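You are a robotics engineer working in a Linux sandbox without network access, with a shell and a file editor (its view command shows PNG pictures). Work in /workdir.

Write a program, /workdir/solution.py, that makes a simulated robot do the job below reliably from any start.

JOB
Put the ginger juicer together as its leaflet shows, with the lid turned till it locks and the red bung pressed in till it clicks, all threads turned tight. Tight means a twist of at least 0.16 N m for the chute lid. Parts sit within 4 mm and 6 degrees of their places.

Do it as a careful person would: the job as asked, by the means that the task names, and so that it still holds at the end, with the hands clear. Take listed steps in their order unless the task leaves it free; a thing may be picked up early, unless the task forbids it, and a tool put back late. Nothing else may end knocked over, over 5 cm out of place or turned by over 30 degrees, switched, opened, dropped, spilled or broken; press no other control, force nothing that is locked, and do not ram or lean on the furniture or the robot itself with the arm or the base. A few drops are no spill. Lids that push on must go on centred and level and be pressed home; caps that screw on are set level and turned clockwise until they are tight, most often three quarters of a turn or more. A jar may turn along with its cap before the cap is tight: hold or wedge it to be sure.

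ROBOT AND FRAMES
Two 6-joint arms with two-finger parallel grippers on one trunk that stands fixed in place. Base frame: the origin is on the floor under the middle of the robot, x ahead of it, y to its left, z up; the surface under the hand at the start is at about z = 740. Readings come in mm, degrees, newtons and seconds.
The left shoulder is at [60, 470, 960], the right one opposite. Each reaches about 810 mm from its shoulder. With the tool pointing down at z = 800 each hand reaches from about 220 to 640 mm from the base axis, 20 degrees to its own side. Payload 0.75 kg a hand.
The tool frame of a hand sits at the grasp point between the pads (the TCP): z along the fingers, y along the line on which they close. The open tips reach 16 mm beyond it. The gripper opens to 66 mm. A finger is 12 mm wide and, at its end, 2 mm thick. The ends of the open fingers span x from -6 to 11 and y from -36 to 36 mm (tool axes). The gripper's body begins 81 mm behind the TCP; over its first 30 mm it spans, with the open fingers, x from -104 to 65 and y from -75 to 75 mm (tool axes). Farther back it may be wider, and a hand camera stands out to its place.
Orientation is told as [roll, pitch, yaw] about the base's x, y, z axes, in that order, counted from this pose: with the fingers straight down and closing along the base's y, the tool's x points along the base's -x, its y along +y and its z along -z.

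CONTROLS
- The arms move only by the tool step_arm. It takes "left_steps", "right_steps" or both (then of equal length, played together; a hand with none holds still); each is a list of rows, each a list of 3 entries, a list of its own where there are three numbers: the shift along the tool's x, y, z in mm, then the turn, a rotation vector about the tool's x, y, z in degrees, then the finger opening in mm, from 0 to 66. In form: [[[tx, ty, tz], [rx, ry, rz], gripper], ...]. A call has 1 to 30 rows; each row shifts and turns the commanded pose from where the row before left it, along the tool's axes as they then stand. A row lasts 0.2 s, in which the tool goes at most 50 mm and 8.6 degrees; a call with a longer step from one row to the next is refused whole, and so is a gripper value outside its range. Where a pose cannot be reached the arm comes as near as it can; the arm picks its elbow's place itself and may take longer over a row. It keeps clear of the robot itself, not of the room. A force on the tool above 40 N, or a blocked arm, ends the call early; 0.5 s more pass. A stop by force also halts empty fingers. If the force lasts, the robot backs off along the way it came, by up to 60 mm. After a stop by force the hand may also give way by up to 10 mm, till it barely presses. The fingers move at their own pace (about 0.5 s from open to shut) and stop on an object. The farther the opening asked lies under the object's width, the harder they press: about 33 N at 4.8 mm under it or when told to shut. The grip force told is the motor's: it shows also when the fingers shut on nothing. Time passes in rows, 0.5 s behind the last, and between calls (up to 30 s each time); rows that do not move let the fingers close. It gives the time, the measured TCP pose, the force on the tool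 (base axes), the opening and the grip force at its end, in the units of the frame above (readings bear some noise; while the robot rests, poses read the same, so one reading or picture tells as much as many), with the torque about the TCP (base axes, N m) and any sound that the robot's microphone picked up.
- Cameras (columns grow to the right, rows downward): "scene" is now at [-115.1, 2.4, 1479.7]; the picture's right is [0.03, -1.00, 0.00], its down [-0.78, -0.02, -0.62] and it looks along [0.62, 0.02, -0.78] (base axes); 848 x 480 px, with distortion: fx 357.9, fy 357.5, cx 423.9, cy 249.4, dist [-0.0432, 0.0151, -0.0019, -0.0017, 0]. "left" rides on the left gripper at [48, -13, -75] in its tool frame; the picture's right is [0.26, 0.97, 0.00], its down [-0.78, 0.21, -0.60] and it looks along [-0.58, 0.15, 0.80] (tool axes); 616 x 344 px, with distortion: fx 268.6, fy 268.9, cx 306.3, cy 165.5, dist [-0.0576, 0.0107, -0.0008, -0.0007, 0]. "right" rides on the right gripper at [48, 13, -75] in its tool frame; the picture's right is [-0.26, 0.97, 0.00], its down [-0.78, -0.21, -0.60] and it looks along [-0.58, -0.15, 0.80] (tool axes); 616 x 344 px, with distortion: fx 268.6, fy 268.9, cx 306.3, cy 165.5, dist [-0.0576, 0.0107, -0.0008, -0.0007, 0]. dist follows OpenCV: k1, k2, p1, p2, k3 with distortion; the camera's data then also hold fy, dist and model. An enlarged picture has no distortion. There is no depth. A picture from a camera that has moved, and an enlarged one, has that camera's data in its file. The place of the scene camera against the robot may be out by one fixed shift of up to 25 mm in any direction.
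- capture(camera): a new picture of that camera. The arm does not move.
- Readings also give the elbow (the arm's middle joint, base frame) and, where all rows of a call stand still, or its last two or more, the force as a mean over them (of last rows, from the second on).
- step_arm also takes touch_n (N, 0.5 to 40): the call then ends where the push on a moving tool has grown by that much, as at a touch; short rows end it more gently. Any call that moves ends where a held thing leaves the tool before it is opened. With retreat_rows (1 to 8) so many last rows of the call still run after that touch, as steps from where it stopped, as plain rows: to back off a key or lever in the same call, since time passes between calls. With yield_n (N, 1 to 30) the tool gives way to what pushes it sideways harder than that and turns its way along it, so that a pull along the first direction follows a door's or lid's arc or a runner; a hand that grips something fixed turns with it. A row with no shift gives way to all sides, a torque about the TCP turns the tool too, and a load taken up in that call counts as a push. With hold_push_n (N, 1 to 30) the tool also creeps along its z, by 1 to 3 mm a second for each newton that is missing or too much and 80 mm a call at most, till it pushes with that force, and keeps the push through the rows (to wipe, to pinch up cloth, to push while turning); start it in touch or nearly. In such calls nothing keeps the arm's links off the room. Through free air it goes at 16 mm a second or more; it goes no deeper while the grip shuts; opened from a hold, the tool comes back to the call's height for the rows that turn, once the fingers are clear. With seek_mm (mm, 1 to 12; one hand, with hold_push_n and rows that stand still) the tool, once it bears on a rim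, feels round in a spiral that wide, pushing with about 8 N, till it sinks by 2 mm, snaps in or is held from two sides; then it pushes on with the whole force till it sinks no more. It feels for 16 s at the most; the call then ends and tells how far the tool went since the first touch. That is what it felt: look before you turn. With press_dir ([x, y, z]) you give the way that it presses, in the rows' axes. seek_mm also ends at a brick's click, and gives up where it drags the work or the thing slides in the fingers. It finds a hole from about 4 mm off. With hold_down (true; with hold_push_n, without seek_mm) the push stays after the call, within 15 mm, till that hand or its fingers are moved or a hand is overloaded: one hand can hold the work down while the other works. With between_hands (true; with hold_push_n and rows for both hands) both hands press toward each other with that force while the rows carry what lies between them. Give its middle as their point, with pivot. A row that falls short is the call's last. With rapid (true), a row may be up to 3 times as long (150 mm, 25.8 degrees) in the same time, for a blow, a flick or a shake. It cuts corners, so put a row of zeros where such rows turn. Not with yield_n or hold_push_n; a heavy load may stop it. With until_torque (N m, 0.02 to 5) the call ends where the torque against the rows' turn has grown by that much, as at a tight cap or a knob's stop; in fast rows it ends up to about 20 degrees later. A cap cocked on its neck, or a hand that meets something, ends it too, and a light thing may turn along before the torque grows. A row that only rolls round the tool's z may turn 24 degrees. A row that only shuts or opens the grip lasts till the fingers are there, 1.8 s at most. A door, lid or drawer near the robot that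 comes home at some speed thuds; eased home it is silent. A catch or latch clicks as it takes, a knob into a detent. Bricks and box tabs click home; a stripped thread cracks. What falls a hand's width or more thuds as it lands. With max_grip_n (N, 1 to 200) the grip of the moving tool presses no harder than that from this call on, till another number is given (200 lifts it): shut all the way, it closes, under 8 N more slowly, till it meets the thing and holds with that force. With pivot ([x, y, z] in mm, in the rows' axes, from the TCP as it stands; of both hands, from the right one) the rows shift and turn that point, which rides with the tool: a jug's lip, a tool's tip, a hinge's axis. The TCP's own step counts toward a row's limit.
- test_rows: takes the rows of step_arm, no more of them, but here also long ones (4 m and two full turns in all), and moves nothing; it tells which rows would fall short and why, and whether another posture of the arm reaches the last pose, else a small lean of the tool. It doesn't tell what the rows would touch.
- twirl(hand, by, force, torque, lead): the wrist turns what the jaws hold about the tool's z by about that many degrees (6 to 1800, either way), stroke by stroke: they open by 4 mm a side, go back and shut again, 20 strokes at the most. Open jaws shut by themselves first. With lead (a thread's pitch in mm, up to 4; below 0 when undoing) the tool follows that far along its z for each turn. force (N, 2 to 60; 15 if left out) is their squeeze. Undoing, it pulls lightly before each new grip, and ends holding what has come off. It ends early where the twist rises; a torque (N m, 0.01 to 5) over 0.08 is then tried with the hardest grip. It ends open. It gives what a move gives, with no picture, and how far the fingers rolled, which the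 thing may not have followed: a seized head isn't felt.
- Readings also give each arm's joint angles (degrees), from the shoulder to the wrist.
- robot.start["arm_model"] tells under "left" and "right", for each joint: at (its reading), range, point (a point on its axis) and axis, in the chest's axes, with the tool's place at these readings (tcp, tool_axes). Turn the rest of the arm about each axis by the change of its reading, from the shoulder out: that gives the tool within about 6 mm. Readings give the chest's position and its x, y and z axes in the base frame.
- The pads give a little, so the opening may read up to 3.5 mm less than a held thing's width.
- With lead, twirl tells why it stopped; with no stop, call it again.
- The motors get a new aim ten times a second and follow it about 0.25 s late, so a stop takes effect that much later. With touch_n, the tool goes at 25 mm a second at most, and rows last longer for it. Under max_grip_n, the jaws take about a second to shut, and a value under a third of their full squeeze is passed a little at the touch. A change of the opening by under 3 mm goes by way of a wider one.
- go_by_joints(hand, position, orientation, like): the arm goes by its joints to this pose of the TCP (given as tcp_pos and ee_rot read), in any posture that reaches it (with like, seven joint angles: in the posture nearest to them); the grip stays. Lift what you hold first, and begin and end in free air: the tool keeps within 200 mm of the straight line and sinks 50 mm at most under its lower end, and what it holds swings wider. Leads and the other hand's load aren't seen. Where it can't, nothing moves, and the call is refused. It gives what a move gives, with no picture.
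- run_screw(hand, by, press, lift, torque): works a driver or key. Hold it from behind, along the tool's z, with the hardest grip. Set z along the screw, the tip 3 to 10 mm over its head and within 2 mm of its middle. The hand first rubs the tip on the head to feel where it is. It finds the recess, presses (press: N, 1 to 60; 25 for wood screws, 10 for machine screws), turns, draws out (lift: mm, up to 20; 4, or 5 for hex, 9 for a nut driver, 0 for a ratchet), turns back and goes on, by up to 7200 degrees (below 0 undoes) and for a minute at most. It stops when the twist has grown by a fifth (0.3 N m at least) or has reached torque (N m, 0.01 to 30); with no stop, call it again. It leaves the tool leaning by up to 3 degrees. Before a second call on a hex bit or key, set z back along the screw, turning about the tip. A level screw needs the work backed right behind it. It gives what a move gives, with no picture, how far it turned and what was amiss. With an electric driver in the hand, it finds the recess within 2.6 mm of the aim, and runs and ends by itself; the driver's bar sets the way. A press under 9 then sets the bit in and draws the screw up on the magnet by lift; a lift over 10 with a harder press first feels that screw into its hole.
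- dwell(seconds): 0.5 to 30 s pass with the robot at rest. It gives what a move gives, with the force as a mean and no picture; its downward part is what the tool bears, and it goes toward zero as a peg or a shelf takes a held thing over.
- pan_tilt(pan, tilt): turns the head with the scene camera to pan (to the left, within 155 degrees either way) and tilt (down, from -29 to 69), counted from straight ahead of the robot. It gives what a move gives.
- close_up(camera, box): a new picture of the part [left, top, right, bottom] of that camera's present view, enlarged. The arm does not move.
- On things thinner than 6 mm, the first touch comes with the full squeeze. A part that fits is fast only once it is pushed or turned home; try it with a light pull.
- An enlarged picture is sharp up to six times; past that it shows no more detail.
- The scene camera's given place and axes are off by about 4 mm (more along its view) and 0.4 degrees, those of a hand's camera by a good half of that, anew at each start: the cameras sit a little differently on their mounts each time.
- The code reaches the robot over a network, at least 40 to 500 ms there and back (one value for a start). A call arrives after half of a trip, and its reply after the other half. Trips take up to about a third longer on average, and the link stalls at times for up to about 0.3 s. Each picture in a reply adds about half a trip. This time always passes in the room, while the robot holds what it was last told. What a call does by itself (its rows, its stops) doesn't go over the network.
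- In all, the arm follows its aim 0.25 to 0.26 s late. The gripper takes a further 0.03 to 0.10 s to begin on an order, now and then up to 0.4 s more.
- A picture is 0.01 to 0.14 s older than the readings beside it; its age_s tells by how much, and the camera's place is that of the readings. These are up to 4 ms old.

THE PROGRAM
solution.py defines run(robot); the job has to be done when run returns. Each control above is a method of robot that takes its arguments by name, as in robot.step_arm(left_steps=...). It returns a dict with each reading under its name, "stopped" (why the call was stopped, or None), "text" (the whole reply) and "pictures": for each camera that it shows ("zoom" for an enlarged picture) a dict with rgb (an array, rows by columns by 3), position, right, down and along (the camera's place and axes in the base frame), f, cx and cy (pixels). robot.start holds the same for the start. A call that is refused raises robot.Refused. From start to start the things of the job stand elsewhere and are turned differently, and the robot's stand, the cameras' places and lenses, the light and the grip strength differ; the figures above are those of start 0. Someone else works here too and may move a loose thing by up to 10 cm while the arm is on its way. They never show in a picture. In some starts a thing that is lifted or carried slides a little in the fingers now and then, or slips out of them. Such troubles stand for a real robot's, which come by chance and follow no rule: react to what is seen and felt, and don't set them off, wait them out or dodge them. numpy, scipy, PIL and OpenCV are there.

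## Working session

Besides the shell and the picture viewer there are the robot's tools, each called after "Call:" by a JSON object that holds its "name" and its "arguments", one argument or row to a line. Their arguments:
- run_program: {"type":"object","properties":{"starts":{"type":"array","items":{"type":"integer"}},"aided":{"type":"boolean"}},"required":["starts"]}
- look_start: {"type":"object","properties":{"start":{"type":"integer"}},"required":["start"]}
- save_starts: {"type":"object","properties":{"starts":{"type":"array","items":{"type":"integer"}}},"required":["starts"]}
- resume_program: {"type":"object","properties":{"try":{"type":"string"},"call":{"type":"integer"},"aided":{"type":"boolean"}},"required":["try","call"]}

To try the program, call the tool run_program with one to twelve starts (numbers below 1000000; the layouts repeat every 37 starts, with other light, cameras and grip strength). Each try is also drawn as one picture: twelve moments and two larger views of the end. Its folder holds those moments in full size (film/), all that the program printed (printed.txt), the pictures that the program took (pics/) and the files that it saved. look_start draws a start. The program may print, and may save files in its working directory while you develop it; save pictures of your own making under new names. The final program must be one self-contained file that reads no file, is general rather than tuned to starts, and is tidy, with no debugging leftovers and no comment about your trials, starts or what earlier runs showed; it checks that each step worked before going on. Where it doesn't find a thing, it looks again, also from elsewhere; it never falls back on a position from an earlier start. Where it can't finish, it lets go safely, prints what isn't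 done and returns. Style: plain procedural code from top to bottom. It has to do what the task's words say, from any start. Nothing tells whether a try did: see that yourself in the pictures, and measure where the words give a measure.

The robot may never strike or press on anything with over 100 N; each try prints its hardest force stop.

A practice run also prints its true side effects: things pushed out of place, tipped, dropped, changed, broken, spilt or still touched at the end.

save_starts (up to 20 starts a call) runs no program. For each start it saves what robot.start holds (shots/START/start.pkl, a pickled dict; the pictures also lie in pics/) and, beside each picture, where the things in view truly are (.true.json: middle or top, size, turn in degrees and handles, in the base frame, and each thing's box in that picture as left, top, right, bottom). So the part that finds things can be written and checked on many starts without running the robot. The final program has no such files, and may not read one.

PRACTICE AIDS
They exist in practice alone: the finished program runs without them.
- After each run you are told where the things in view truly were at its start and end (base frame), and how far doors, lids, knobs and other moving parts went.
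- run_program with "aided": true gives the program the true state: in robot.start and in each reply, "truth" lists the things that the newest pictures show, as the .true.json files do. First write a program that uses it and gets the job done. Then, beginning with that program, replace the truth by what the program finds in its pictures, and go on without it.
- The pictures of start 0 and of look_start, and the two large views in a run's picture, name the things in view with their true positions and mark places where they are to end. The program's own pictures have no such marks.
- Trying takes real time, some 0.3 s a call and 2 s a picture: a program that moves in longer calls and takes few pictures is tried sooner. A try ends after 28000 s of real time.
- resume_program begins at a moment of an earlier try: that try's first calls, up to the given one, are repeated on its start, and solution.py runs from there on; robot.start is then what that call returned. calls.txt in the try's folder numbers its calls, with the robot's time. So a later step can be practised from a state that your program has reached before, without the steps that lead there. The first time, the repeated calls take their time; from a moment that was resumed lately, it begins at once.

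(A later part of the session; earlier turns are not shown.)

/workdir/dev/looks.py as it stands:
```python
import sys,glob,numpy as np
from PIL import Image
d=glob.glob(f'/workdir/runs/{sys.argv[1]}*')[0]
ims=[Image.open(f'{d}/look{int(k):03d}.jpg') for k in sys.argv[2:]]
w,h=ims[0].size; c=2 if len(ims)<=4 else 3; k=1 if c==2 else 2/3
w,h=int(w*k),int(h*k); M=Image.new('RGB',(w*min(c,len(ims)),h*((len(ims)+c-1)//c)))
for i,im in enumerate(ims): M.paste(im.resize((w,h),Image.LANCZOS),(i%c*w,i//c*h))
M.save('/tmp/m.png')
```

```bash
cd /workdir; cat src/30_fitting.py src/50_motion.py; cat dev/ed.py dev/sum.sh dev/res.sh dev/pr.sh
```

```text
# ---------------------------------------------------------------- fitting models to pictures

PIXEL_CENTRE = 0.5
DIRECTIONS = 6


def view_of(picture):
    R = np.column_stack([picture['right'], picture['down'], picture['along']]).astype(float)
    u, _, vt = np.linalg.svd(R)
    return dict(T=frame(picture['position'], u @ vt), image=np.asarray(picture['rgb'], np.float32)[..., :3],
                f=np.array([picture['f'], picture.get('fy', picture['f'])]), c=np.array([picture['cx'], picture['cy']]),
                dist=np.array(picture.get('dist', np.zeros(5)), float), screens=[])


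def project(view, points):
    """Pixels and depths of points in the room."""
    p = (np.atleast_2d(points) - view['T'][:3, 3]) @ view['T'][:3, :3]
    x, y = np.clip(p[:, :2] / np.maximum(p[:, 2:], 1.0), -2, 2).T
    if view['dist'].any():
        k1, k2, p1, p2, k3 = view['dist']
        r2 = x * x + y * y
        grow = 1 + r2 * (k1 + r2 * (k2 + r2 * k3))
        x, y = x * grow + 2 * p1 * x * y + p2 * (r2 + 2 * x * x), y * grow + p1 * (r2 + 2 * y * y) + 2 * p2 * x * y
    return np.column_stack([x, y]) * view['f'] + (view['c'] - PIXEL_CENTRE), p[:, 2]


def in_picture(view, pixels, depth, margin=3):
    h, w = view['image'].shape[:2]
    return (depth > 25) & (pixels > margin).all(1) & (pixels[:, 0] < w - 1 - margin) & (pixels[:, 1] < h - 1 - margin)


def unhidden(view, points, bodies):
    free = np.ones(len(points), bool)
    for body in bodies:
        back = inverse(body['T'])
        free[free] = ~hides(body['shape'], apply(back, points[free]), apply(back, view['T'][:3, 3]))
    return free


def opaque(body):
    """A body as it screens itself: little shows through a clear wall where the light glares on it."""
    return dict(body, shape=dict(body['shape'], solids=[dict(solid, colour='grey') for solid in body['shape']['solids']]))


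def edges_in(view, body, others=(), most=5000):
    """The visible edge points of a body: places in the room, pixels, and normals in the picture."""
    T = body['T']
    rows = outline_of(body['shape'], apply(inverse(T), view['T'][:3, 3]))
    rows = rows[::1 + len(rows) // most]
    points = apply(T, rows[:, :3])
    pixels, depth = project(view, points)
    keep = in_picture(view, pixels, depth)
    lifted = apply(T, rows[keep, :3] + 0.25 * rows[keep, 6:9])
    keep[keep] = unhidden(view, lifted, [opaque(body)] + [b for b in others if b is not body] + view['screens'])
    points, pixels = points[keep], pixels[keep]
    along = unit(project(view, points + 0.1 * rows[keep, 3:6] @ T[:3, :3].T)[0] - pixels)
    return points, pixels, np.c_[-along[:, 1], along[:, 0]]


def edge_profiles(view, pixels, normals, span):
    """How strongly the picture changes across each edge point, from -span to span pixels along its normal."""
    steps = np.arange(-span - 1, span + 2, dtype=np.float32)
    line = pixels[:, None] + steps[None, :, None] * normals[:, None]
    side = np.c_[normals[:, 1], -normals[:, 0]][:, None]
    colour = sum(cv2.remap(view['image'], (line + k * side).astype(np.float32), None, cv2.INTER_LINEAR,
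                           borderMode=cv2.BORDER_REPLICATE) for k in (-2, -1, 0, 1, 2)) / 5
    level = (colour[:, 2:] + colour[:, :-2]).mean(2) / 2
    return np.linalg.norm(colour[:, 2:] - colour[:, :-2], axis=2) / np.sqrt(0.4 + level / 200)


def edge_peaks(profiles, span, count=6):
    """The best few edges on each profile: offsets in pixels and strengths from 0 to 1."""
    left, mid, right = profiles[:, :-2], profiles[:, 1:-1], profiles[:, 2:]
    power = np.maximum(mid - 4.0, 0)
    strength = np.where((mid > left) & (mid >= right), power / (power + 14.0), 0)
    offset = np.arange(-span + 1, span) + 0.5 * (left - right) / np.minimum(left - 2 * mid + right, -1e-6)
    best = np.argsort(-strength, axis=1)[:, :count]
    strength = np.take_along_axis(strength, best, 1)
    return np.where(strength > 0, np.take_along_axis(offset, best, 1), 1e3), strength


def freedom(members, pivot, mm, degrees, axes=None):
    """Bodies and views that may be off together, by about so many mm along and degrees about three axes."""
    axes = np.eye(3) if axes is None else axes
    root = np.zeros((6, 6))
    root[:3, :3], root[3:, 3:] = axes * np.broadcast_to(mm, 3), axes * np.broadcast_to(degrees, 3)
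    return dict(members=list(members), pivot=np.array(pivot, float), root=root)


def gather(views, bodies, others, freedoms, spread, widest):
    """Edge evidence for all bodies in all views, and how each edge point moves with the unknowns."""
    found = []
    for view in views:
        for body in bodies:
            signs = [any(m is body for m in f['members']) - any(m is view for m in f['members']) for f in freedoms]
            if not any(signs):
                continue
            points, pixels, normals = edges_in(view, body, list(bodies) + list(others))
            if len(points) < 4:
                continue
            pull = np.column_stack([((project(view, points + 0.1 * e)[0] - pixels) * normals).sum(1) * 10 for e in np.eye(3)])
            J = np.hstack([s * np.c_[pull, np.radians(np.cross(points - f['pivot'], pull))] @ f['root']
                           for s, f in zip(signs, freedoms)])
            span = int(np.clip(2.5 * np.linalg.norm(J @ spread, axis=1).max() + 4, 5, widest))
            offset, strength = edge_peaks(edge_profiles(view, pixels, normals, span), span)
            found.append((J, offset, strength))
    return [np.concatenate(column) for column in zip(*found)] if found else None


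def climb(J, offset, strength, start, steps, widths, trust):
    """Slide many guesses onto the edges at once; gives them, their scores and the information of the first."""
    J32, offset, strength = J.astype(np.float32), offset.astype(np.float32), strength.astype(np.float32)
    for width in widths:
        width = np.float32(width) * np.ones((len(J), 1), np.float32) if np.isscalar(width) else width[:, None].astype(np.float32)
        miss = offset - (steps.astype(np.float32) @ J32.T)[:, :, None]
        weight = strength * np.exp(np.maximum(-0.5 * (miss / width) ** 2, -30))
        total = weight.sum(2)
        share = trust / (total + 0.15) / width[:, 0] ** 2
        information = (J32.T * (share * total)[:, None]) @ J32 + np.eye(J.shape[1])
        force = (share * (weight * miss).sum(2)) @ J - (start + steps)
        steps = steps + np.linalg.solve(information, force[:, :, None])[:, :, 0]
    score = trust * np.log(total / 0.15 + 1).sum(1) - 0.5 * ((start + steps) ** 2).sum(1)
    return steps, score, information


def fit(views, bodies, freedoms, others=(), guesses=24, rounds=3):
    """Move the members of the freedoms till the bodies' edges lie on the pictures' edges.

    Gives, for each body, the share of its visible edge points that found an edge and their number;
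    each freedom is left with its shift and with the uncertainty that remains. A keyed body keeps its turn about its axis.
    """
    size = 6 * len(freedoms)
    members = {id(m): (m, m['T'].copy()) for f in freedoms for m in f['members']}
    state, spread = np.zeros(size), np.eye(size)
    random = np.random.default_rng(0)
    for k in range(rounds):
        evidence = gather(views, bodies, others, freedoms, spread, 45)
        if evidence is None:
            break
        J, offset, strength = evidence
        thin = slice(None, None, 1 + len(J) // 450 if k < rounds - 1 else 1)
        J, offset, strength = J[thin], offset[thin], strength[thin]
        sway = np.linalg.norm(J @ spread, axis=1)
        count = guesses if k == 0 else guesses // 3 if k < rounds - 1 else 1
        steps = random.normal(size=(max(count, 1), size)) @ spread.T
        steps[0] = 0
        widths = [np.maximum(sway * s, 1.0) for s in (0.5, 0.5, 0.35, 0.25, 0.18, 0.12, 0.08)] + [1.0, 1.0, 0.8, 0.8]
        steps, score, information = climb(J, offset, strength, state, steps, widths, min(0.6, 120 / len(J)))
        state = state + steps[score.argmax()]
        remaining = np.linalg.inv(information[score.argmax()])
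        spread = np.linalg.cholesky(9 * remaining / (k + 1) + np.eye(size) * 0.04 / (k + 1) ** 3)
        for m, T in members.values():
            m['T'] = T
        for i, f in reversed(list(enumerate(freedoms))):
            own = slice(6 * i, 6 * i + 6)
            f['shift'], f['doubt'] = f['root'] @ state[own], f['root'] @ remaining[own, own] @ f['root'].T
            for m in f['members']:
                moved = twist(f['shift'], f['pivot']) @ m['T']
                m['T'] = frame(moved[:3, 3], swing(m['T'][:3, 2], moved[:3, 2]) @ m['T'][:3, :3]) if m.get('keyed') else moved
    for f in freedoms:
        f.setdefault('shift', np.zeros(6))
        f.setdefault('doubt', f['root'] @ f['root'].T)
    return support(views, bodies, others)


def direction_of(normals):
    return np.round(np.arctan2(normals[:, 1], normals[:, 0]) / np.pi * DIRECTIONS).astype(int) % DIRECTIONS


def balanced(kinds):
    """Weights that add up to one and give a rare kind more say than its numbers would."""
    weights = np.bincount(kinds)[kinds] ** -0.6
    return weights / max(weights.sum(), 1e-9)


def support(views, bodies, others=()):
    """For each body: the share of its visible edge points that lie on an edge of the picture, and their number."""
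    shares = []
    for body in bodies:
        met, kinds = [np.zeros(0, bool)], [np.zeros(0, int)]
        for v, view in enumerate(views):
            _, pixels, normals = edges_in(view, body, list(bodies) + list(others))
            if len(pixels):
                offset, strength = edge_peaks(edge_profiles(view, pixels, normals, 5), 5)
                met.append(((np.abs(offset) < 1.1) & (strength > 0.15)).any(1))
                kinds.append(direction_of(normals) + DIRECTIONS * v)
        met = np.concatenate(met)
        shares.append((float(met @ balanced(np.concatenate(kinds))), len(met)))
    return shares


# ---------------------------------------------------------------- where a hand truly is

SAG = np.array([0.0, 0.15, 0.15, 0.4, 0.4, 0.0])
STICTION = np.array([0.11, 0.05, 0.08, 0.17, 0.19, 0.17])
LOAD_STICTION = np.array([0.0, 0.1, 0.1, 0.0, 0.0, 0.0])
ROOM_PIVOT = np.array([450.0, 0.0, 800.0])
OFFSET, FLEX, TOOL, ROOM, LOCAL = slice(0, 6), slice(6, 12), slice(12, 18), slice(18, 24), slice(24, 30)
ERROR_PRIOR = np.r_[0.8, 0.8, 1.0, 1.5, 1.5, 1.5, 0, 0.08, 0.08, 0.5, 0.5, 0, 3, 3, 3, 1.2, 1.2, 1.2,
                    11, 11, 3, 0.4, 0.4, 0.6, 0.9, 0.9, 0.9, 0.3, 0.3, 0.3]


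def weight_torques(hand, q):
    """What the arm's own weight puts on each joint (N m)."""
    upper, fore, wrist, tool = links(hand, q)
    at_wrist = 7.8 * (tool[:3, 3] - 10 * tool[:3, 0] - 110 * tool[:3, 2] - wrist[:3, 3])
    at_elbow = at_wrist + (7.8 * FOREARM + 7.4 * 170) * fore[:3, 2]
    at_shoulder = at_elbow + (15.2 * UPPER_ARM + 7.8 * 200) * upper[:3, 2]
    pairs = ((upper[:3, 1], at_shoulder), (upper[:3, 1], at_elbow), (fore[:3, 2], at_wrist), (wrist[:3, 1], at_wrist))
    return np.array([0.0] + [axis[1] * moment[0] - axis[0] * moment[1] for axis, moment in pairs] + [0.0]) / 1000


def new_arm(reply, hand):
    q = joints_for(hand, read_pose(reply, hand), 200)
    return dict(hand=hand, q=q, aim=q - SAG * weight_torques(hand, q), trim=np.zeros(6), opening=WIDEST,
                width=reply[hand + '_width'], error=np.zeros(30), doubt=np.diag(ERROR_PRIOR ** 2), oriented=False,
                held=None, sure=False, grasp=None, grip=None, exit=None)


def true_pose(arm, q=None):
    """Where the fingers are in the room when the joints read q."""
    q, e = arm['q'] if q is None else q, arm['error']
    T = tool_at(arm['hand'], q + e[OFFSET] + e[FLEX] * weight_torques(arm['hand'], q)) @ twist(e[TOOL], np.zeros(3))
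    T = twist(e[ROOM], ROOM_PIVOT) @ T
    return twist(e[LOCAL], T[:3, 3]) @ T


def joints_to(arm, T, slack=0.0):
    """The joint readings at which the fingers truly are at T, or None."""
    e = arm['error']
    T = inverse(twist(e[ROOM], ROOM_PIVOT)) @ twist(-e[LOCAL], T[:3, 3]) @ T @ inverse(twist(e[TOOL], np.zeros(3)))
    q = joints_for(arm['hand'], T, 30)
    if q is None:
        return None
    q = q - e[OFFSET] - e[FLEX] * weight_torques(arm['hand'], q)
    return q if (q > JOINT_LOW - slack).all() and (q < JOINT_HIGH + slack).all() else None


def error_effects(arm):
    """How the true pose shifts and turns with each entry of the arm's error."""
    J, T = jacobian(arm['hand'], arm['q']), tool_at(arm['hand'], arm['q'])
    room = np.eye(6)
    room[:3, 3:] = np.radians(np.cross(np.eye(3), T[:3, 3] - ROOM_PIVOT)).T
    return np.hstack([J, J * weight_torques(arm['hand'], arm['q']), np.kron(np.eye(2), T[:3, :3]), room, np.eye(6)])


def learn_error(arm, shift, remaining):
    """Take in that a picture put the hand off by this shift, with this uncertainty left."""
    H = error_effects(arm)
    before = H @ arm['doubt'] @ H.T
    gain = arm['doubt'] @ H.T @ np.linalg.inv(before)
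    arm['error'] = arm['error'] + gain @ shift
    arm['doubt'] = arm['doubt'] - gain @ (before - remaining) @ gain.T


def take_readings(arm, T):
    """Note a new reading of the tool. The local part of the error fades as the arm moves on."""
    q = joints_for(arm['hand'], T, 200)
    if q is None:
        return
    kept = np.ones(30)
    kept[LOCAL] = 0.985 * np.exp(-np.linalg.norm(q - arm['q']) / 40)
    arm['q'], arm['error'], arm['trim'] = q, arm['error'] * kept, arm['trim'] * kept[LOCAL]
    arm['doubt'] = arm['doubt'] * np.outer(kept, kept) + np.diag((1 - kept ** 2) * ERROR_PRIOR ** 2)


# ---------------------------------------------------------------- moving an arm

class Trouble(Exception):
    """A step did not go as planned."""


def note_reply(job, arm, reply, aim):
    job['sounds'] += [line for line in reply['text'].splitlines() if line.startswith('heard')]
    if 'out of reach' in reply['text']:
        reply['stopped'] = reply['stopped'] or 'out of reach'
    take_readings(arm, read_pose(reply, arm['hand']))
    arm['width'], arm['joints'] = reply[arm['hand'] + '_width'], list(reply[arm['hand'] + '_joint angles'])
    arm['aim'] = aim_for(arm, arm['q'], 0) if reply['stopped'] else aim
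    if arm['held']:
        job['things'][arm['held']]['T'] = true_pose(arm) @ inverse(arm['grasp'])


def aim_for(arm, q, way):
    """What to ask of the joints so that they come to rest at q, each arriving from the side given by way."""
    load = weight_torques(arm['hand'], q)
    return q - SAG * load + (STICTION + LOAD_STICTION * np.abs(load)) * way + arm['trim']


def send(job, arm, aims, **options):
    """Drive the joints' aim through these points, one row each."""
    hand = arm['hand']
    poses = [tool_at(hand, arm['aim'])]
    for goal in (tool_at(hand, q) for q in aims):
        start, step = poses[-1], inverse(poses[-1]) @ goal
        count = 1 + int(max(np.linalg.norm(step[:3, 3]) / 48, np.linalg.norm(turn_of(step[:3, :3])) / 8.3))
        poses += [between(start, goal, (k + 1) / count) for k in range(count)]
    steps = [inverse(a) @ b for a, b in zip(poses, poses[1:])]
    rows = [[step[:3, 3].tolist(), turn_of(step[:3, :3]).tolist(), float(arm['opening'])] for step in steps]
    for first in range(0, len(rows), 30):
        reply = job['robot'].step_arm(**{hand + '_steps': rows[first:first + 30]}, **options)
        note_reply(job, arm, reply, aims[-1])
        if reply['stopped']:
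            break
    return reply


def drive(job, arm, path, **options):
    """Move through these joint readings."""
    aims, behind, way = [], arm['q'], np.zeros(6)
    for q in path:
        ahead = np.abs(q - behind) > 0.1
        way, behind = np.where(ahead, np.sign(q - behind), way), np.where(ahead, q, behind)
        aims.append(aim_for(arm, q, way))
    return send(job, arm, aims, **options)


def nudge(job, arm, T, free=True):
    """A short and exact move to T. In free air, what it misses by is trimmed off the moves that follow."""
    q = joints_to(arm, T, 5)
    if q is None or np.abs(q - arm['q']).max() > 25:
        raise Trouble('a pose is out of reach')
    way = np.sign(q - arm['q']) * np.clip(np.abs(q - arm['q']) / 0.12, 0, 1)
    aim = aim_for(arm, q, way)
    asked = tool_at(arm['hand'], aim)
    try:
        reply = job['robot'].go_by_joints(
            hand=arm['hand'], position=asked[:3, 3].tolist(), like=arm['joints'],
            orientation=Rotation.from_matrix(asked[:3, :3] @ TOOL_DOWN).as_euler('xyz', degrees=True).tolist())
        note_reply(job, arm, reply, aim)
    except job['robot'].Refused as e:  # dev
        say('REFUSED', e)  # dev
        reply = send(job, arm, [aim])  # dev
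    except job['robot'].Refused:
        reply = send(job, arm, [aim])
    if free and not reply['stopped']:
        arm['trim'] = np.clip(arm['trim'] + 0.35 * (q - arm['q']), -0.8, 0.8)
    return reply


def glide(job, arm, T, pace=8.0, **options):
    """Move the fingers along a straight line to T, by about so many mm a row."""
    start = true_pose(arm)
    length = max(np.linalg.norm(T[:3, 3] - start[:3, 3]), 4 * np.linalg.norm(turn_of(T[:3, :3] @ start[:3, :3].T)))
    count = int(length / pace) + 1
    path = [joints_to(arm, between(start, T, (k + 1) / count), 5) for k in range(count)]
    if any(q is None for q in path) or np.abs(np.diff([arm['q']] + path, axis=0)).max() > 25:
        raise Trouble('a straight move is out of reach')
    return drive(job, arm, path, **options)


def miss(arm, T, point):
    """By how much a point that rides with the tool misses where it would be with the tool at T."""
    return apply(true_pose(arm), point) - apply(T, point)


def settle(job, arm, T, point=PAD, within=0.9, weights=(1, 1, 0.5)):
    """Go to T and correct till the point is there, as far as the sticky joints let it."""
    if np.linalg.norm(miss(arm, T, point)) > 12:
        glide(job, arm, T)
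    for attempt in range(8):
        if np.linalg.norm(miss(arm, T, point) * weights) < within * (1 + 0.1 * attempt):
            break
        nudge(job, arm, T)
        say('  nudge', miss(arm, T, point), arm['trim'])  # dev


def set_fingers(job, arm, opening, **options):
    arm['opening'] = float(np.clip(opening, 0, WIDEST))
    return send(job, arm, [arm['aim']], **options)


def raised(T, by, direction=UP):
    return frame(T[:3, 3] + by * direction, T[:3, :3])
def sub(f,old,new,count=1):
    p='/workdir/src/'+f+'.py'; s=open(p).read()
    assert s.count(old)>=1,(f,old[:60]); assert count==0 or s.count(old)==count,(f,old[:60],s.count(old))
    open(p,'w').write(s.replace(old,new))
def cut(f,start,end,new=''):
    p='/workdir/src/'+f+'.py'; s=open(p).read(); i=s.index(start); j=s.index(end,i+1) if end else len(s)
    open(p,'w').write(s[:i]+new+s[j:])
#!/bin/bash
# sum.sh RUN : troubles, relays and outcome of each start
for d in $(ls -d /workdir/runs/$1_start* | sort -t t -k4 -n); do
echo "== ${d##*/}: $(grep -a 'put together\|Not done\|^left\|Error' $d/printed.txt | cut -c1-110 | tr '\n' ' ') relays $(grep -c relay $d/said.txt)"
grep -E '^\[[0-9]+\] (TROUBLE|SLIDE|hold|held|gone|REFUSED)' $d/said.txt | sed -E "s/\['(taken|[0-9.]+ times)[^]]*\]//; s/np.float64//g" | cut -c1-150 | awk '{k=$0; sub(/^[^ ]+ /,"",k); if (n[k]++<2) print}' | head -${2:-12}
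done
#!/bin/bash
# res.sh RUN START CALL : driver that resumes from a saved state
printf "STATE='/workdir/runs/%s_start%s/state%03d.pkl'\n" $1 $2 $3 > /workdir/solution.py; cat /workdir/dev/driver.py >> /workdir/solution.py
#!/bin/bash
# pr.sh RUN START [from-call] [to-call] : short view of a run's print-out
d=/workdir/runs/$1_start$2
awk -v f=${3:-0} -v t=${4:-99999} '{n=$1; gsub(/[][]/,"",n); if ($1 ~ /^\[[0-9]/) c=n+0; if (c>=f && c<=t) print}' $(ls $d/said.txt 2>/dev/null || echo $d/printed.txt) | grep -v '^\.\.\.\.\|^Stepping back' | sed -E 's/ (board|holde|base|juice|pulp |sieve|bowl|bung|cage|strai|auger|lid|hoppe|pushe)=0\.[7-9][0-9]\/[0-9]+//g; s/ [a-z ]{3,5}=1\.00\/[0-9]+//g; s/  +/ /g; s/\[ /[/g; s/ \]/]/g; s/np.float64//g; s/array//g; s/(nudge \[[^]]*\]).*/\1/' | cut -c1-220
```

```bash
cd /workdir; grep -n -i "bung\|TROUBLE" runs/044_start114/said.txt | cut -c1-220 | head -90
```

```text
5:[16] look r board=0.98/65 base=0.83/523 lid=0.71/366 juice=0.78/163 bung=0.86/79 sieve=0.84/101 hoppe=0.83/23 pushe=0.75/211 holde=0.43/51 all=0.78/1594 shift [-5.9 30.7  6.1 -3.6 -3.1  5.4] 
74:[110] look l board=1.00/23 bowl=0.84/158 bung=0.82/68 pushe=0.70/29 holde=0.93/40 all=0.85/160 shift [-0.2 -1.8  0.8  0.1 -0.3 -0.1]  bowl: e [ 0.4 -0.4 -0.4] tilt 0.4/1 foot 770.0
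82:[120] look l board=0.82/56 bowl=0.79/419 bung=0.76/69 pushe=0.67/62 holde=0.91/40 all=0.79/646 shift [ 0.1 -0.5  0.   0.1  0.  -0. ]  bowl: e [ 0.4 -0.8 -0.3] tilt 0.0/0 foot 752.0
91:[132] look l board=0.97/43 base=0.62/994 bowl=0.86/562 pulp =0.93/152 juice=0.92/58 bung=0.79/69 sieve=0.95/242 pushe=0.73/65 holde=0.81/41 all=0.73/1664 shift [ 0.5 -0.2  0.   0.   0.2 -0.1]  bowl: e [ 1.1  0.8 -0.3]
94:[135] look l board=1.00/38 base=0.62/945 bowl=0.86/558 pulp =0.92/156 juice=0.99/59 bung=0.76/68 sieve=0.94/247 pushe=0.84/34 holde=0.82/41 all=0.74/1589 shift [ 0.2 -0.1 -0.2 -0.   0.  -0. ]  bowl: e [ 0.4  1.  -0.4]
97:[138] look l board=1.00/25 base=0.50/333 bowl=0.85/270 juice=0.86/23 bung=0.80/68 sieve=0.92/94 holde=0.78/41 all=0.65/599 shift [-0.   0.1 -0.3 -0.1  0.  -0. ]  bowl: e [ 0.9  1.2 -0.6] tilt 0.1/0 foot 869.0
99:[140] look l board=1.00/19 base=0.68/316 bowl=0.89/255 juice=0.93/24 bung=0.46/20 sieve=0.96/90 holde=0.79/41 all=0.75/516 shift [ 0.   0.4 -0.2 -0.   0.   0. ]  bowl: e [ 0.8  1.  -1.4] tilt 0.7/1 foot 851.0
101:[144] look l board=0.98/35 base=0.72/927 bowl=0.87/609 pulp =1.00/121 juice=1.00/65 bung=0.77/69 sieve=0.96/286 hoppe=0.88/167 pushe=0.81/51 holde=0.83/41 all=0.83/2371 shift [ 0.2 -0.2 -0.   0.1  0.   0. ]  bowl: e 
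104:[144] STEP move_part ['bung'] 71
105:[144] PLAN bung right (0, 17, 20.8, 1) tilt 37 cost 0.7 
106:[147] look r board=0.98/36 lid=0.73/106 bung=0.64/79 pushe=0.63/66 holde=0.89/51 all=0.74/338 shift [-0.5 -0.6 -0.3 -0.1 -0.4  0.1]  bung: e [ 0.8 -0.4  0.1] tilt 0.0/0 foot 758.0
107:[147] refit bung [(27, 0.79, array([ 360. , -228.8,  760.1]), 2.8)]
108:[148] look r board=0.98/36 lid=0.75/106 bung=0.83/91 pushe=0.64/66 holde=0.86/51 all=0.79/350 shift [-0.1 -0.  -0.  -0.  -0.   0. ]  bung: e [ 0.9 -0.2  2.3] tilt 2.9/0 foot 758.0
109:[150] look r board=1.00/35 lid=0.81/67 bung=0.69/92 pushe=0.67/55 holde=0.86/51 all=0.78/300 shift [ 0.3 -0.2  0.3 -0.   0.  -0. ]  bung: e [ 0.8 -0.3  2. ] tilt 2.3/0 foot 758.0
113:[155] look r board=1.00/34 lid=0.75/104 bung=0.80/66 pushe=0.69/60 holde=1.00/21 all=0.79/219 shift [-0.4 -0.2  0.  -0.  -0.1  0. ]  bung: e [ 0.7 -0.1 -0.2] tilt 0.6/0 foot 787.0
114:[158] look r board=0.96/48 base=0.72/924 bowl=0.77/540 pulp =0.80/148 juice=1.00/31 cage=0.71/98 bung=0.83/67 sieve=0.95/101 all=0.76/1890 shift [ 0.1 -0.2 -0.  -0.1 -0.1  0.1]  bung: e [0.7 0.2 0.8] tilt 0.2/0 foot 
116:[161] look r board=0.98/32 base=0.73/894 bowl=0.77/439 pulp =0.80/140 juice=1.00/23 bung=0.88/67 sieve=0.95/100 all=0.77/1628 shift [ 0.2 -0.   0.3  0.  -0.  -0.1]  bung: e [ 0.9 -0.1  0.8] tilt 0.4/0 foot 891.0
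121:[167] look r board=0.97/24 base=0.66/387 bowl=0.35/196 pulp =0.60/59 bung=0.89/66 sieve=0.98/32 all=0.59/698 shift [-0.4 -0.3 -0.3  0.1 -0.1 -0. ]  bung: e [ 0.1 -0.1  0.8] tilt 0.5/1 foot 885.0
122:[167] seat miss bung [-0.73  0.09  1.83]
123:[171] look r board=0.91/56 base=0.77/935 bowl=0.80/545 pulp =0.79/149 juice=1.00/28 cage=0.78/180 bung=0.25/139 sieve=0.90/137 all=0.76/2169 shift [ 0.2  0.2 -0.1 -0.1 -0.1  0. ]  bung: e [-2.6  0.9  1.5] tilt 0.2/31
124:[171] refit bung [(-16, 0.39, array([559.1,  21.3, 883.4]), 4.9), (-18, 0.35, array([555.2,  21.2, 885.6]), 1.4)]
125:[171] TROUBLE the bung has not stayed where it was put ['5.98 times; it has an f, cx and cy of its own']
128:[181] SURVEY missing [] fix [  6.38 -16.29] bung:e223
129:[181] STEP move_part ['bung'] 76
130:[181] TROUBLE no hand can take the bung to its place ['2.89 times; it has an f, cx and cy of its own']
133:[189] SURVEY missing [] fix [  6.38 -16.29] bung:e223
134:[189] STEP move_part ['bung'] 109
137:[191] PLAN bung right (0, 17, 20.8, 1) tilt 50 cost 1.0 
138:[195] look r board=0.86/35 base=0.78/431 bowl=0.69/283 pulp =0.57/77 cage=0.69/69 sieve=0.98/99 bung=0.59/97 all=0.74/1091 shift [-0.3 -0.4 -0.1 -0.  -0.2 -0. ]  bung: e [0.6 0.1 0.8] tilt 18.3/31 foot 879.0
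139:[195] refit bung [(10, 0.61, array([558.1,  20.3, 895.7]), 8.1), (-14, 0.3, array([576.7,  17.7, 872.4]), 4.8), (14, 0.68, array([554.5,  22. , 884.7]), 23.7), (11, 0.66, array([558.2,  20.2, 896.3]), 7.8), (-6, 0.43
140:[196] look r board=0.84/35 base=0.80/431 bowl=0.68/281 pulp =0.57/77 cage=0.68/74 sieve=0.95/98 bung=0.69/97 all=0.75/1093 shift [-0.  0.  0.  0. -0. -0.]  bung: e [0.2 0.3 1.1] tilt 23.9/31 foot 879.0
141:[196] seated? bung [-0.09  2.24  0.65] 23.917161178814315
142:[198] look r board=0.83/51 base=0.76/424 bowl=0.54/207 pulp =0.57/48 cage=0.79/444 sieve=0.91/50 bung=0.69/96 all=0.73/1320 shift [ 0.   0.2  0.3 -0.  -0.1  0.1]  bung: e [0.4 0.1 1. ] tilt 24.6/31 foot 879.0
146:[204] look r board=0.95/50 base=0.75/406 bowl=0.67/175 pulp =0.60/39 cage=0.77/444 sieve=1.00/25 bung=0.86/66 all=0.76/1142 shift [-0.1 -0.2 -0.1 -0.1  0.1  0. ]  bung: e [ 0.1  0.1 -0.8] tilt 28.2/28 foot 897.0
147:[207] look r board=0.98/35 base=0.79/622 bowl=0.78/417 pulp =0.83/123 juice=0.81/18 sieve=0.83/48 bung=0.87/64 all=0.80/1263 shift [ 0.1 -0.3  0.1  0.  -0.1 -0. ]  bung: e [ 1.   0.6 -0.1] tilt 1.2/1 foot 906.0
149:[210] look r board=1.00/28 base=0.69/672 bowl=0.80/443 pulp =0.86/119 sieve=0.80/49 bung=0.85/65 all=0.76/1323 shift [ 0.4  0.1  0.6  0.  -0.1 -0. ]  bung: e [1.4 0.6 0.3] tilt 0.6/1 foot 891.0
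153:[215] look r board=1.00/23 base=0.62/302 bowl=0.44/234 pulp =0.69/43 sieve=0.80/49 bung=0.86/65 all=0.59/655 shift [-0.2  0.4 -0.2  0.2  0.   0.1]  bung: e [0.3 0.8 0.5] tilt 0.4/1 foot 883.0
154:[215] seat miss bung [-0.12 -0.74 -0.52]
155:[219] look r board=0.91/28 base=0.78/631 bowl=0.77/391 pulp =0.79/114 juice=0.96/17 sieve=0.65/64 bung=0.17/97 all=0.74/1342 shift [ 0.4 -0.1 -0.5 -0.1 -0.   0. ]  bung: e [4.9 1.6 0.1] tilt 0.1/28 foot 879.0
156:[219] refit bung [(-35, 0.14, array([553.2,  21.1, 884. ]), 0.6), (-22, 0.22, array([558.7,  21. , 884.3]), 1.1)]
157:[219] TROUBLE the bung has not stayed where it was put ['5.98 times; it has an f, cx and cy of its own']
160:[229] SURVEY missing [] fix [  6.38 -16.29] bung:e6
161:[229] STEP move_part ['bung'] 116
162:[229] PLAN bung right (0, 17, 20.8, 1) tilt 37 cost 0.4 
163:[232] look r board=0.94/35 base=0.78/362 bowl=0.72/213 pulp =0.66/57 cage=0.69/39 sieve=0.95/79 bung=0.40/88 all=0.74/876 shift [ 0.  -0.1 -0.4  0.  -0.1  0. ]  bung: e [ 1.7 -0.  -4.5] tilt 14.7/28 foot 879.0
164:[232] refit bung [(11, 0.63, array([551.9,  19.8, 891.4]), 21.2), (-19, 0.2, array([565.9,  28.1, 869. ]), 12.6), (4, 0.56, array([553.8,  20. , 886.3]), 25.4), (4, 0.56, array([550.9,  19. , 892. ]), 19.4), (-5, 0.4
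165:[233] look r board=0.92/35 base=0.77/361 bowl=0.73/209 pulp =0.64/57 cage=0.73/39 sieve=0.96/78 bung=0.63/89 all=0.76/871 shift [-0.   0.1  0.   0.  -0.  -0. ]  bung: e [-1.3 -1.9  6.6] tilt 22.0/28 foot 879.0
166:[233] seated? bung [-2.1   2.27  7.26] 22.037583627166075
167:[235] look r board=0.97/30 base=0.78/365 bowl=0.63/212 pulp =0.65/45 juice=1.00/20 sieve=0.91/82 bung=0.61/89 all=0.75/843 shift [ 0.  -0.2 -0.2  0.1 -0.  -0. ]  bung: e [-1.9 -1.9  6. ] tilt 24.2/28 foot 879.0
171:[238] TROUBLE the bung is not between the fingers []
175:[249] STEP move_part ['bung'] 119
176:[249] PLAN bung right (0, 17, 20.8, 1) tilt 37 cost 0.6 
177:[252] look r base=0.79/475 bowl=0.70/253 strai=0.75/236 sieve=0.97/123 hoppe=0.89/226 auger=0.60/141 bung=0.69/95 all=0.77/1560 shift [-0.2 -0.3 -0.1  0.2 -0.2  0.2]  bung: e [0.6 0.6 0.1] tilt 8.0/10 foot 882.0
178:[252] refit bung [(32, 0.83, array([557.6,  20. , 887.1]), 7.9)]
179:[253] look r base=0.78/475 bowl=0.69/242 strai=0.75/236 sieve=0.96/123 hoppe=0.88/226 auger=0.60/141 bung=0.82/95 all=0.78/1549 shift [-0.  -0.1  0.   0.  -0.   0. ]  bung: e [ 0.7 -0.1  3. ] tilt 8.0/10 foot 882.0
180:[253] seated? bung [-0.9  -1.08  2.78] 8.019061334288013
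181:[254] STEP press_bung [] 120
183:[259] look l base=0.70/498 bowl=0.67/312 pulp =0.78/31 juice=0.81/52 sieve=0.94/159 bung=0.47/116 all=0.71/1171 shift [ 2.4  0.7  0.9 -0.1 -0.2  0.4]  bung: e [1.  0.7 3.5] tilt 8.1/10 foot 882.0
186:[262] look l base=0.67/414 bowl=0.62/289 juice=0.78/54 sieve=0.93/148 bung=0.35/114 all=0.66/1019 shift [ 0.1 -0.1  0.  -0.  -0.1 -0.1]  bung: e [0.3 0.6 4.4] tilt 7.5/10 foot 882.0
187:[262] TROUBLE the bung is not in the spout ['taken']
191:[273] STEP move_part ['bung'] 124
194:[275] PLAN bung right (0, 17, 20.8, 1) tilt 37 cost 1.5 
195:[279] look r board=0.81/40 base=0.77/437 bowl=0.59/287 pulp =0.56/74 cage=0.82/233 sieve=0.93/97 bung=0.66/92 all=0.73/1260 shift [-0.5  0.1 -0.1 -0.  -0.3  0. ]  bung: e [0.3 0.2 1.6] tilt 9.9/10 foot 882.0
196:[279] refit bung [(18, 0.69, array([556.9,  19.4, 888.7]), 9.8)]
197:[279] seated? bung [-0.33 -1.77  0.57] 9.90830389658962
198:[281] look r board=0.87/30 base=0.75/404 bowl=0.59/250 pulp =0.60/65 sieve=0.87/97 bung=0.80/93 all=0.72/941 shift [-0.3 -0.2  0.5 -0.1 -0.1 -0. ]  bung: e [0.2 0.2 1.7] tilt 9.9/10 foot 882.0
203:[288] look r board=0.80/36 base=0.63/339 bowl=0.56/261 pulp =0.54/68 cage=0.79/47 sieve=0.82/48 bung=0.75/70 all=0.63/799 shift [-0.1  0.4  0.1 -0.1 -0.2  0. ]  bung: e [-0.5  0.7  1.6] tilt 10.6/10 foot 902.0
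204:[291] look r base=0.76/947 bowl=0.82/526 pulp =0.80/115 juice=1.00/43 sieve=0.95/184 bung=0.79/70 all=0.81/1834 shift [-0.1 -0.   0.2 -0.  -0.1 -0. ]  bung: e [0.5 0.4 1.2] tilt 0.9/0 foot 905.0
206:[294] look r base=0.76/928 bowl=0.79/449 pulp =0.76/111 juice=0.98/40 sieve=0.94/178 hoppe=0.90/22 bung=0.79/70 all=0.79/1742 shift [ 0.1 -0.  -0.1  0.   0.  -0. ]  bung: e [0.3 0.5 2.1] tilt 0.7/1 foot 891.0
211:[300] look r base=0.72/386 bowl=0.58/206 pulp =0.52/35 sieve=0.90/51 bung=0.74/70 all=0.69/694 shift [ 0.1 -0.2 -0.1 -0.   0.2  0. ]  bung: e [-0.1  0.9  1.9] tilt 0.6/2 foot 885.0
212:[300] seat miss bung [ 1.88 -1.59  2.42]
213:[304] look r base=0.76/947 bowl=0.81/550 pulp =0.76/129 juice=1.00/38 sieve=0.92/228 bung=0.18/150 all=0.75/2056 shift [ 0.2 -0.1 -0.3 -0.  -0.1 -0. ]  bung: e [ 2.3 -0.1  1.4] tilt 0.1/17 foot 880.0
214:[304] refit bung [(4, 0.53, array([553. ,  21. , 883.5]), 5.5), (-28, 0.25, array([559.6,  20.9, 887.5]), 0.4)]
215:[304] seated? bung [-1.05  3.42 -0.86] 5.456328315991227
216:[304] STEP press_bung [] 128
218:[310] look l base=0.72/509 bowl=0.61/238 pulp =0.70/39 juice=0.85/52 sieve=0.87/144 bung=0.40/85 all=0.70/1071 shift [-0.1 -0.2 -0.4  0.  -0.1  0.1]  bung: e [-1.7  0.4  1.6] tilt 5.2/17 foot 880.0
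219:[310] TROUBLE the bung is not in the spout ['taken']
223:[321] STEP move_part ['bung'] 132
224:[321] PLAN bung right (0, 17, 20.8, 1) tilt 37 cost 0.4 
225:[324] look r board=0.83/16 base=0.76/416 bowl=0.69/295 pulp =0.61/70 sieve=0.89/90 bung=0.59/94 all=0.73/981 shift [-0.5  0.2  0.2 -0.2 -0.3 -0. ]  bung: e [-0.6 -0.  -0.4] tilt 13.8/17 foot 880.0
226:[324] refit bung [(27, 0.79, array([556.8,  20.5, 886.9]), 18.5), (-2, 0.47, array([571.2,  19.1, 864.6]), 3.1), (-10, 0.37, array([558.2,  20.2, 887.6]), 19.6), (22, 0.79, array([556.7,  20.6, 887.8]), 18.5), (-12, 
227:[325] look r board=0.87/16 base=0.78/417 bowl=0.73/290 pulp =0.61/70 sieve=0.90/90 bung=0.80/94 all=0.77/977 shift [-0.   0.1  0.1  0.  -0.1  0. ]  bung: e [-0.3 -0.1  3.4] tilt 18.6/17 foot 880.0
228:[325] seated? bung [-0.02 -0.9   1.89] 18.55428229412731
229:[327] look r base=0.72/421 bowl=0.63/256 pulp =0.68/52 juice=1.00/20 sieve=0.91/130 bung=0.90/92 all=0.74/982 shift [-0.1 -0.   0.6 -0.2 -0.1  0. ]  bung: e [-0.6  0.   3.1] tilt 18.5/17 foot 880.0
232:[333] look r base=0.65/400 bowl=0.38/274 pulp =0.63/51 sieve=0.80/86 bung=0.80/70 all=0.58/829 shift [ 0.3  0.1 -0.5  0.1  0.3  0.1]  bung: e [0.9 0.8 1.5] tilt 14.3/16 foot 902.0
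233:[336] look r base=0.75/954 bowl=0.79/569 pulp =0.76/123 juice=1.00/42 sieve=0.97/175 bung=0.78/69 all=0.79/1878 shift [-0.2  0.2  0.   0.  -0.1  0. ]  bung: e [-0.1  0.9  1.3] tilt 0.9/1 foot 908.0
235:[339] look r base=0.77/926 bowl=0.76/457 pulp =0.82/111 juice=1.00/36 sieve=0.97/153 bung=0.76/69 all=0.79/1698 shift [ 0.3 -0.1  0.3  0.  -0.  -0.1]  bung: e [1.1 0.8 1.8] tilt 0.7/1 foot 890.0
238:[343] look r base=0.70/387 bowl=0.50/188 pulp =0.55/36 sieve=0.96/47 bung=0.74/70 all=0.65/669 shift [-0.5 -0.1 -0.3  0.  -0.1 -0. ]  bung: e [-0.1  0.9  1.7] tilt 0.9/1 foot 882.0
239:[343] seat miss bung [ 0.05 -0.71 -0.42]
240:[347] look r board=0.53/18 base=0.75/929 bowl=0.80/566 pulp =0.77/129 juice=1.00/38 sieve=0.93/187 bung=0.67/126 all=0.78/1993 shift [ 0.3  0.  -0.1  0.  -0.1 -0. ]  bung: e [0.4 0.4 0.1] tilt 0.2/3 foot 884.0
```

```bash
cd /workdir; for d in runs/03[89]_* runs/040_* runs/042_* runs/044_*; do f=$d/said.txt; [ -f $f ] || continue; echo "${d##*/} $(grep -a 'PLAN bung' $f | awk '{print $4,$10}' | tr '\n' ';') | $(grep -a -A1 'seat miss bung' $f | sed -E 's/.*seat miss bung//; s/.*(bung: e.*)/\1/' | tr -d '\n' | tr -s ' ' | cut -c1-110) | bowl $(grep -a -B1 'seat miss bung' $f | grep -o 'bowl=[0-9.]*' | tr '\n' ' ')"; done
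```

```text
039_start6  |  | bowl 
040_start16 right 22;left 22; |  [-1.34 -1.37 -1.38]bung: e [-0.7 -0.7 0.1] tilt 0.0/0 foot 752.0-- [ 1.04 -0.26 1.19]bung: e [ 0.1 0.2 -0.5]  | bowl bowl=0.36 
040_start17 right 22;left 30; |  [ 1.34 0.87 -0.74]bung: e [-1.1 -0.6 0.1] tilt 0.0/0 foot 752.0-- [ 2.11 -0.24 0.29]bung: e [-0.4 0.5 -0.2] t | bowl bowl=0.56 
040_start18 right 22;left 22; |  [-0.34 -0.29 -0.45]bung: e [-0.1 -0.2 0.1] tilt 0.0/0 foot 752.0-- [1.37 0.61 0.82]bung: e [ 0.4 -0.3 0.1] ti | bowl bowl=0.68 
040_start19 left 44; |  [ 0.48 0.36 -0.13]bung: e [ 1.1 -0.1 0.1] tilt 0.1/1 foot 884.0 | bowl bowl=0.52 
040_start20  |  | bowl 
040_start21 right 44; |  [-0.61 0.89 -0.68]bung: e [0.4 0.4 0.6] tilt 0.3/3 foot 884.0 | bowl bowl=0.31 
040_start23 right 22;left 22; |  [-0.59 -0.04 -0.73]bung: e [-0.3 -0.3 0.1] tilt 0.0/0 foot 752.0-- [ 0.66 -0.62 0.42]bung: e [-0.8 1.3 0.1] t | bowl bowl=0.52 
040_start24 right 44; |  [1.1 1.21 0.5 ]bung: e [ 0.6 -0.6 0. ] tilt 0.1/3 foot 884.0 | bowl bowl=0.37 
040_start25 right 22;left 12; |  [ 0.23 0.63 -0.69]bung: e [-0.5 0.2 0.1] tilt 0.0/0 foot 752.0-- [ 0.34 -0.26 -1.05]bung: e [0.9 0.1 0. ] til | bowl bowl=0.51 
040_start26 right 12;left 12; |  [-0.12 -0.08 -0.55]bung: e [-0.6 0.6 0.1] tilt 0.0/0 foot 752.0-- [ 0.24 -0.46 -1.07]bung: e [ 0.2 -0. 0. ] t | bowl bowl=0.54 
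040_start28 right 22;left 22; |  [0.17 0.33 0.44]bung: e [-0. -0. 0.1] tilt 0.0/0 foot 752.0-- [ 1.63 0.86 -4.37]bung: e [ 0.9 -0.4 0. ] tilt  | bowl bowl=0.20 
040_start9 right 22;left 22; |  [-0.73 0.59 -0.26]bung: e [ 0.8 -0.1 0.1] tilt 0.0/0 foot 752.0-- [ 0.81 -0.96 0.35]bung: e [ 1.9 -1. -0.6] t | bowl bowl=0.49 
042_start20 right 22;left 12; |  [1.52 2.49 0.3 ]bung: e [ 0.1 -0.7 0.1] tilt 0.0/0 foot 752.0-- [ 0.94 0.39 -0.1 ]bung: e [ 0.5 -0.8 -0.6] ti | bowl bowl=0.51 
042_start22 right 37; |  [-0.27 0.63 1.88]bung: e [-0.5 0.7 0.1] tilt 0.0/2 foot 884.0 | bowl bowl=0.56 
042_start24 right 44; |  [-0.13 1.61 -0.11]bung: e [ 1.2 -0.4 -0. ] tilt 0.2/3 foot 884.0 | bowl bowl=0.39 
042_start29 right 22;left 22; |  [ 0.25 -0.07 -0.16]bung: e [-0.7 -0.7 0.1] tilt 0.0/0 foot 752.0-- [ 0.45 -0.67 -0.38]bung: e [ 0.3 -0.8 0. ] | bowl bowl=0.61 
042_start31 right 22;left 22; |  [ 0.18 0.88 -1.45]bung: e [0.6 0.4 0.1] tilt 0.0/0 foot 752.0-- [ 0.18 -0.74 -0.05]bung: e [ 0.8 0. -0.1] til | bowl bowl=0.67 
042_start33 right 22;left 22; |  [-0.17 0.09 -0.18]bung: e [-0.6 0.1 0.1] tilt 0.0/0 foot 752.0-- [ 0.53 -0.4 -0.32]bung: e [ 0.5 -0.4 -0.1] t | bowl bowl=0.44 
042_start34 right 22;left 22; |  [-0.09 2.06 0.72]bung: e [-0.5 0.5 0.1] tilt 0.0/0 foot 752.0-- [ 0.98 1.38 -0.15]bung: e [ 1.4 -0.4 0.4] til | bowl bowl=0.37 
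042_start35 right 44; |  [ 0.15 -0.84 1.6 ]bung: e [ 2.1 0.1 -1.3] tilt 0.0/2 foot 884.0 | bowl bowl=0.58 
042_start36 right 22;left 22; |  [0.22 0.64 0.23]bung: e [-0.2 0.8 0.1] tilt 0.0/0 foot 752.0-- [-0.87 -1.42 0.35]bung: e [ 1.3 -1.2 -0.3] til | bowl bowl=0.83 
044_start111 right 12;left 22; |  [ 0.68 0.33 -0.81]bung: e [-0.4 0. 0.1] tilt 0.0/0 foot 752.0-- [0.53 0.1 0.7 ]bung: e [-0. 0.8 -0.2] tilt 0. | bowl bowl=0.64 
044_start112 right 44; |  [-0.33 0.46 1.11]bung: e [-2.5 1.5 -0.8] tilt 0.2/2 foot 884.0 | bowl bowl=0.45 
044_start114 right 37;right 50;right 37;right 37;right 37;right 37; |  [-0.73 0.09 1.83]bung: e [-2.6 0.9 1.5] tilt 0.2/31 foot 879.0-- [-0.12 -0.74 -0.52]bung: e [4.9 1.6 0.1] til | bowl bowl=0.35 bowl=0.44 bowl=0.58 bowl=0.50 
044_start115  |  | bowl 
044_start117 right 22;left 44; |  [ 0.31 -0.22 0.45]bung: e [-0.9 0.5 0.1] tilt 0.0/0 foot 752.0-- [0.32 0.62 1.58]bung: e [-0.8 1.8 0. ] tilt  | bowl bowl=0.66 
044_start121 right 30;left 12; |  [-0.17 0.65 -0.65]bung: e [ 0. -0.6 0.1] tilt 0.0/0 foot 752.0-- [ 0.57 0.65 -0.99]bung: e [ 1.5 -0.9 -0. ] t | bowl bowl=0.52 
044_start124 left 37; |  [1.51 0.67 1.19]bung: e [-1.2 0.8 -0.1] tilt 0.2/1 foot 884.0 | bowl bowl=0.59 
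044_start133 right 44; |  [-1.55 0.24 0.01]bung: e [-0.9 -0. 0.6] tilt 0.2/2 foot 884.0 | bowl bowl=0.53 
044_start138 right 37; |  [-0.11 0.25 3.1 ]bung: e [ 1.1 0. -0.9] tilt 0.3/3 foot 886.0 | bowl bowl=0.91 
044_start141 left 44; |  [ 1.25 -0.15 1.13]bung: e [0.7 0. 0.1] tilt 0.2/1 foot 884.0 | bowl bowl=0.50 
044_start143 right 22;left 22; |  [ 1.38 0.49 -0.11]bung: e [-0.2 -0.2 0.1] tilt 0.0/0 foot 752.0-- [ 1.96 1.1 -2.29]bung: e [ 0.8 -0.5 -0.2] t | bowl bowl=0.37 
044_start146 right 44; |  [-1.51 0.02 0.41]bung: e [ 2.4 0.3 -0.4] tilt 0.2/2 foot 884.0 | bowl bowl=0.38 
```

```bash
cd /workdir; cat dev/devlib.py | head -120; python dev/looks.py 044_start114 167 215 300 343
```

```text
import numpy as np, pickle, time
from scipy.spatial.transform import Rotation as Rot
R0=np.diag([-1.,1,-1])
def read_pose(r,h):
    T=np.eye(4); T[:3,:3]=Rot.from_euler('xyz',r[h+'_ee_rot'],degrees=True).as_matrix()@R0; T[:3,3]=r[h+'_tcp_pos']; return T
def rpy(R): return Rot.from_matrix(R@R0.T).as_euler('xyz',degrees=True)
def pose(p,yaw=0,tilt=0,roll=0):
    T=np.eye(4); T[:3,:3]=Rot.from_euler('ZY',[yaw,-tilt],degrees=True).as_matrix()@R0@Rot.from_euler('z',roll,degrees=True).as_matrix(); T[:3,3]=p; return T
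def rows(A,B,w,mm=40,deg=7):
    rv=Rot.from_matrix(A[:3,:3].T@B[:3,:3]).as_rotvec()
    n=int(max(1,np.ceil(np.linalg.norm(B[:3,3]-A[:3,3])/mm),np.ceil(np.degrees(np.linalg.norm(rv))/deg)))
    out=[]
    for i in range(n):
        R=A[:3,:3]@Rot.from_rotvec(rv*i/n).as_matrix()
        out.append([(R.T@(B[:3,3]-A[:3,3])/n).tolist(),np.degrees(rv/n).tolist(),w])
    return out
class Log:
    def __init__(s,robot): s.r=robot; s.log=[('start',{},s.strip(robot.start))]; s.start=robot.start; s.Refused=robot.Refused
    def strip(s,r): return {k:({c:{a:b for a,b in p.items() if a!='rgb'} for c,p in v.items()} if k=='pictures' else v) for k,v in r.items() if k not in('scene','left','right','zoom')}
    def __getattr__(s,n):
        def f(**k):
            t=time.time(); r=getattr(s.r,n)(**k); d=s.strip(r); d['wall']=time.time()-t; s.log.append((n,k,d)); return r
        return f
    def save(s): pickle.dump(s.log,open('log.pkl','wb'))
```

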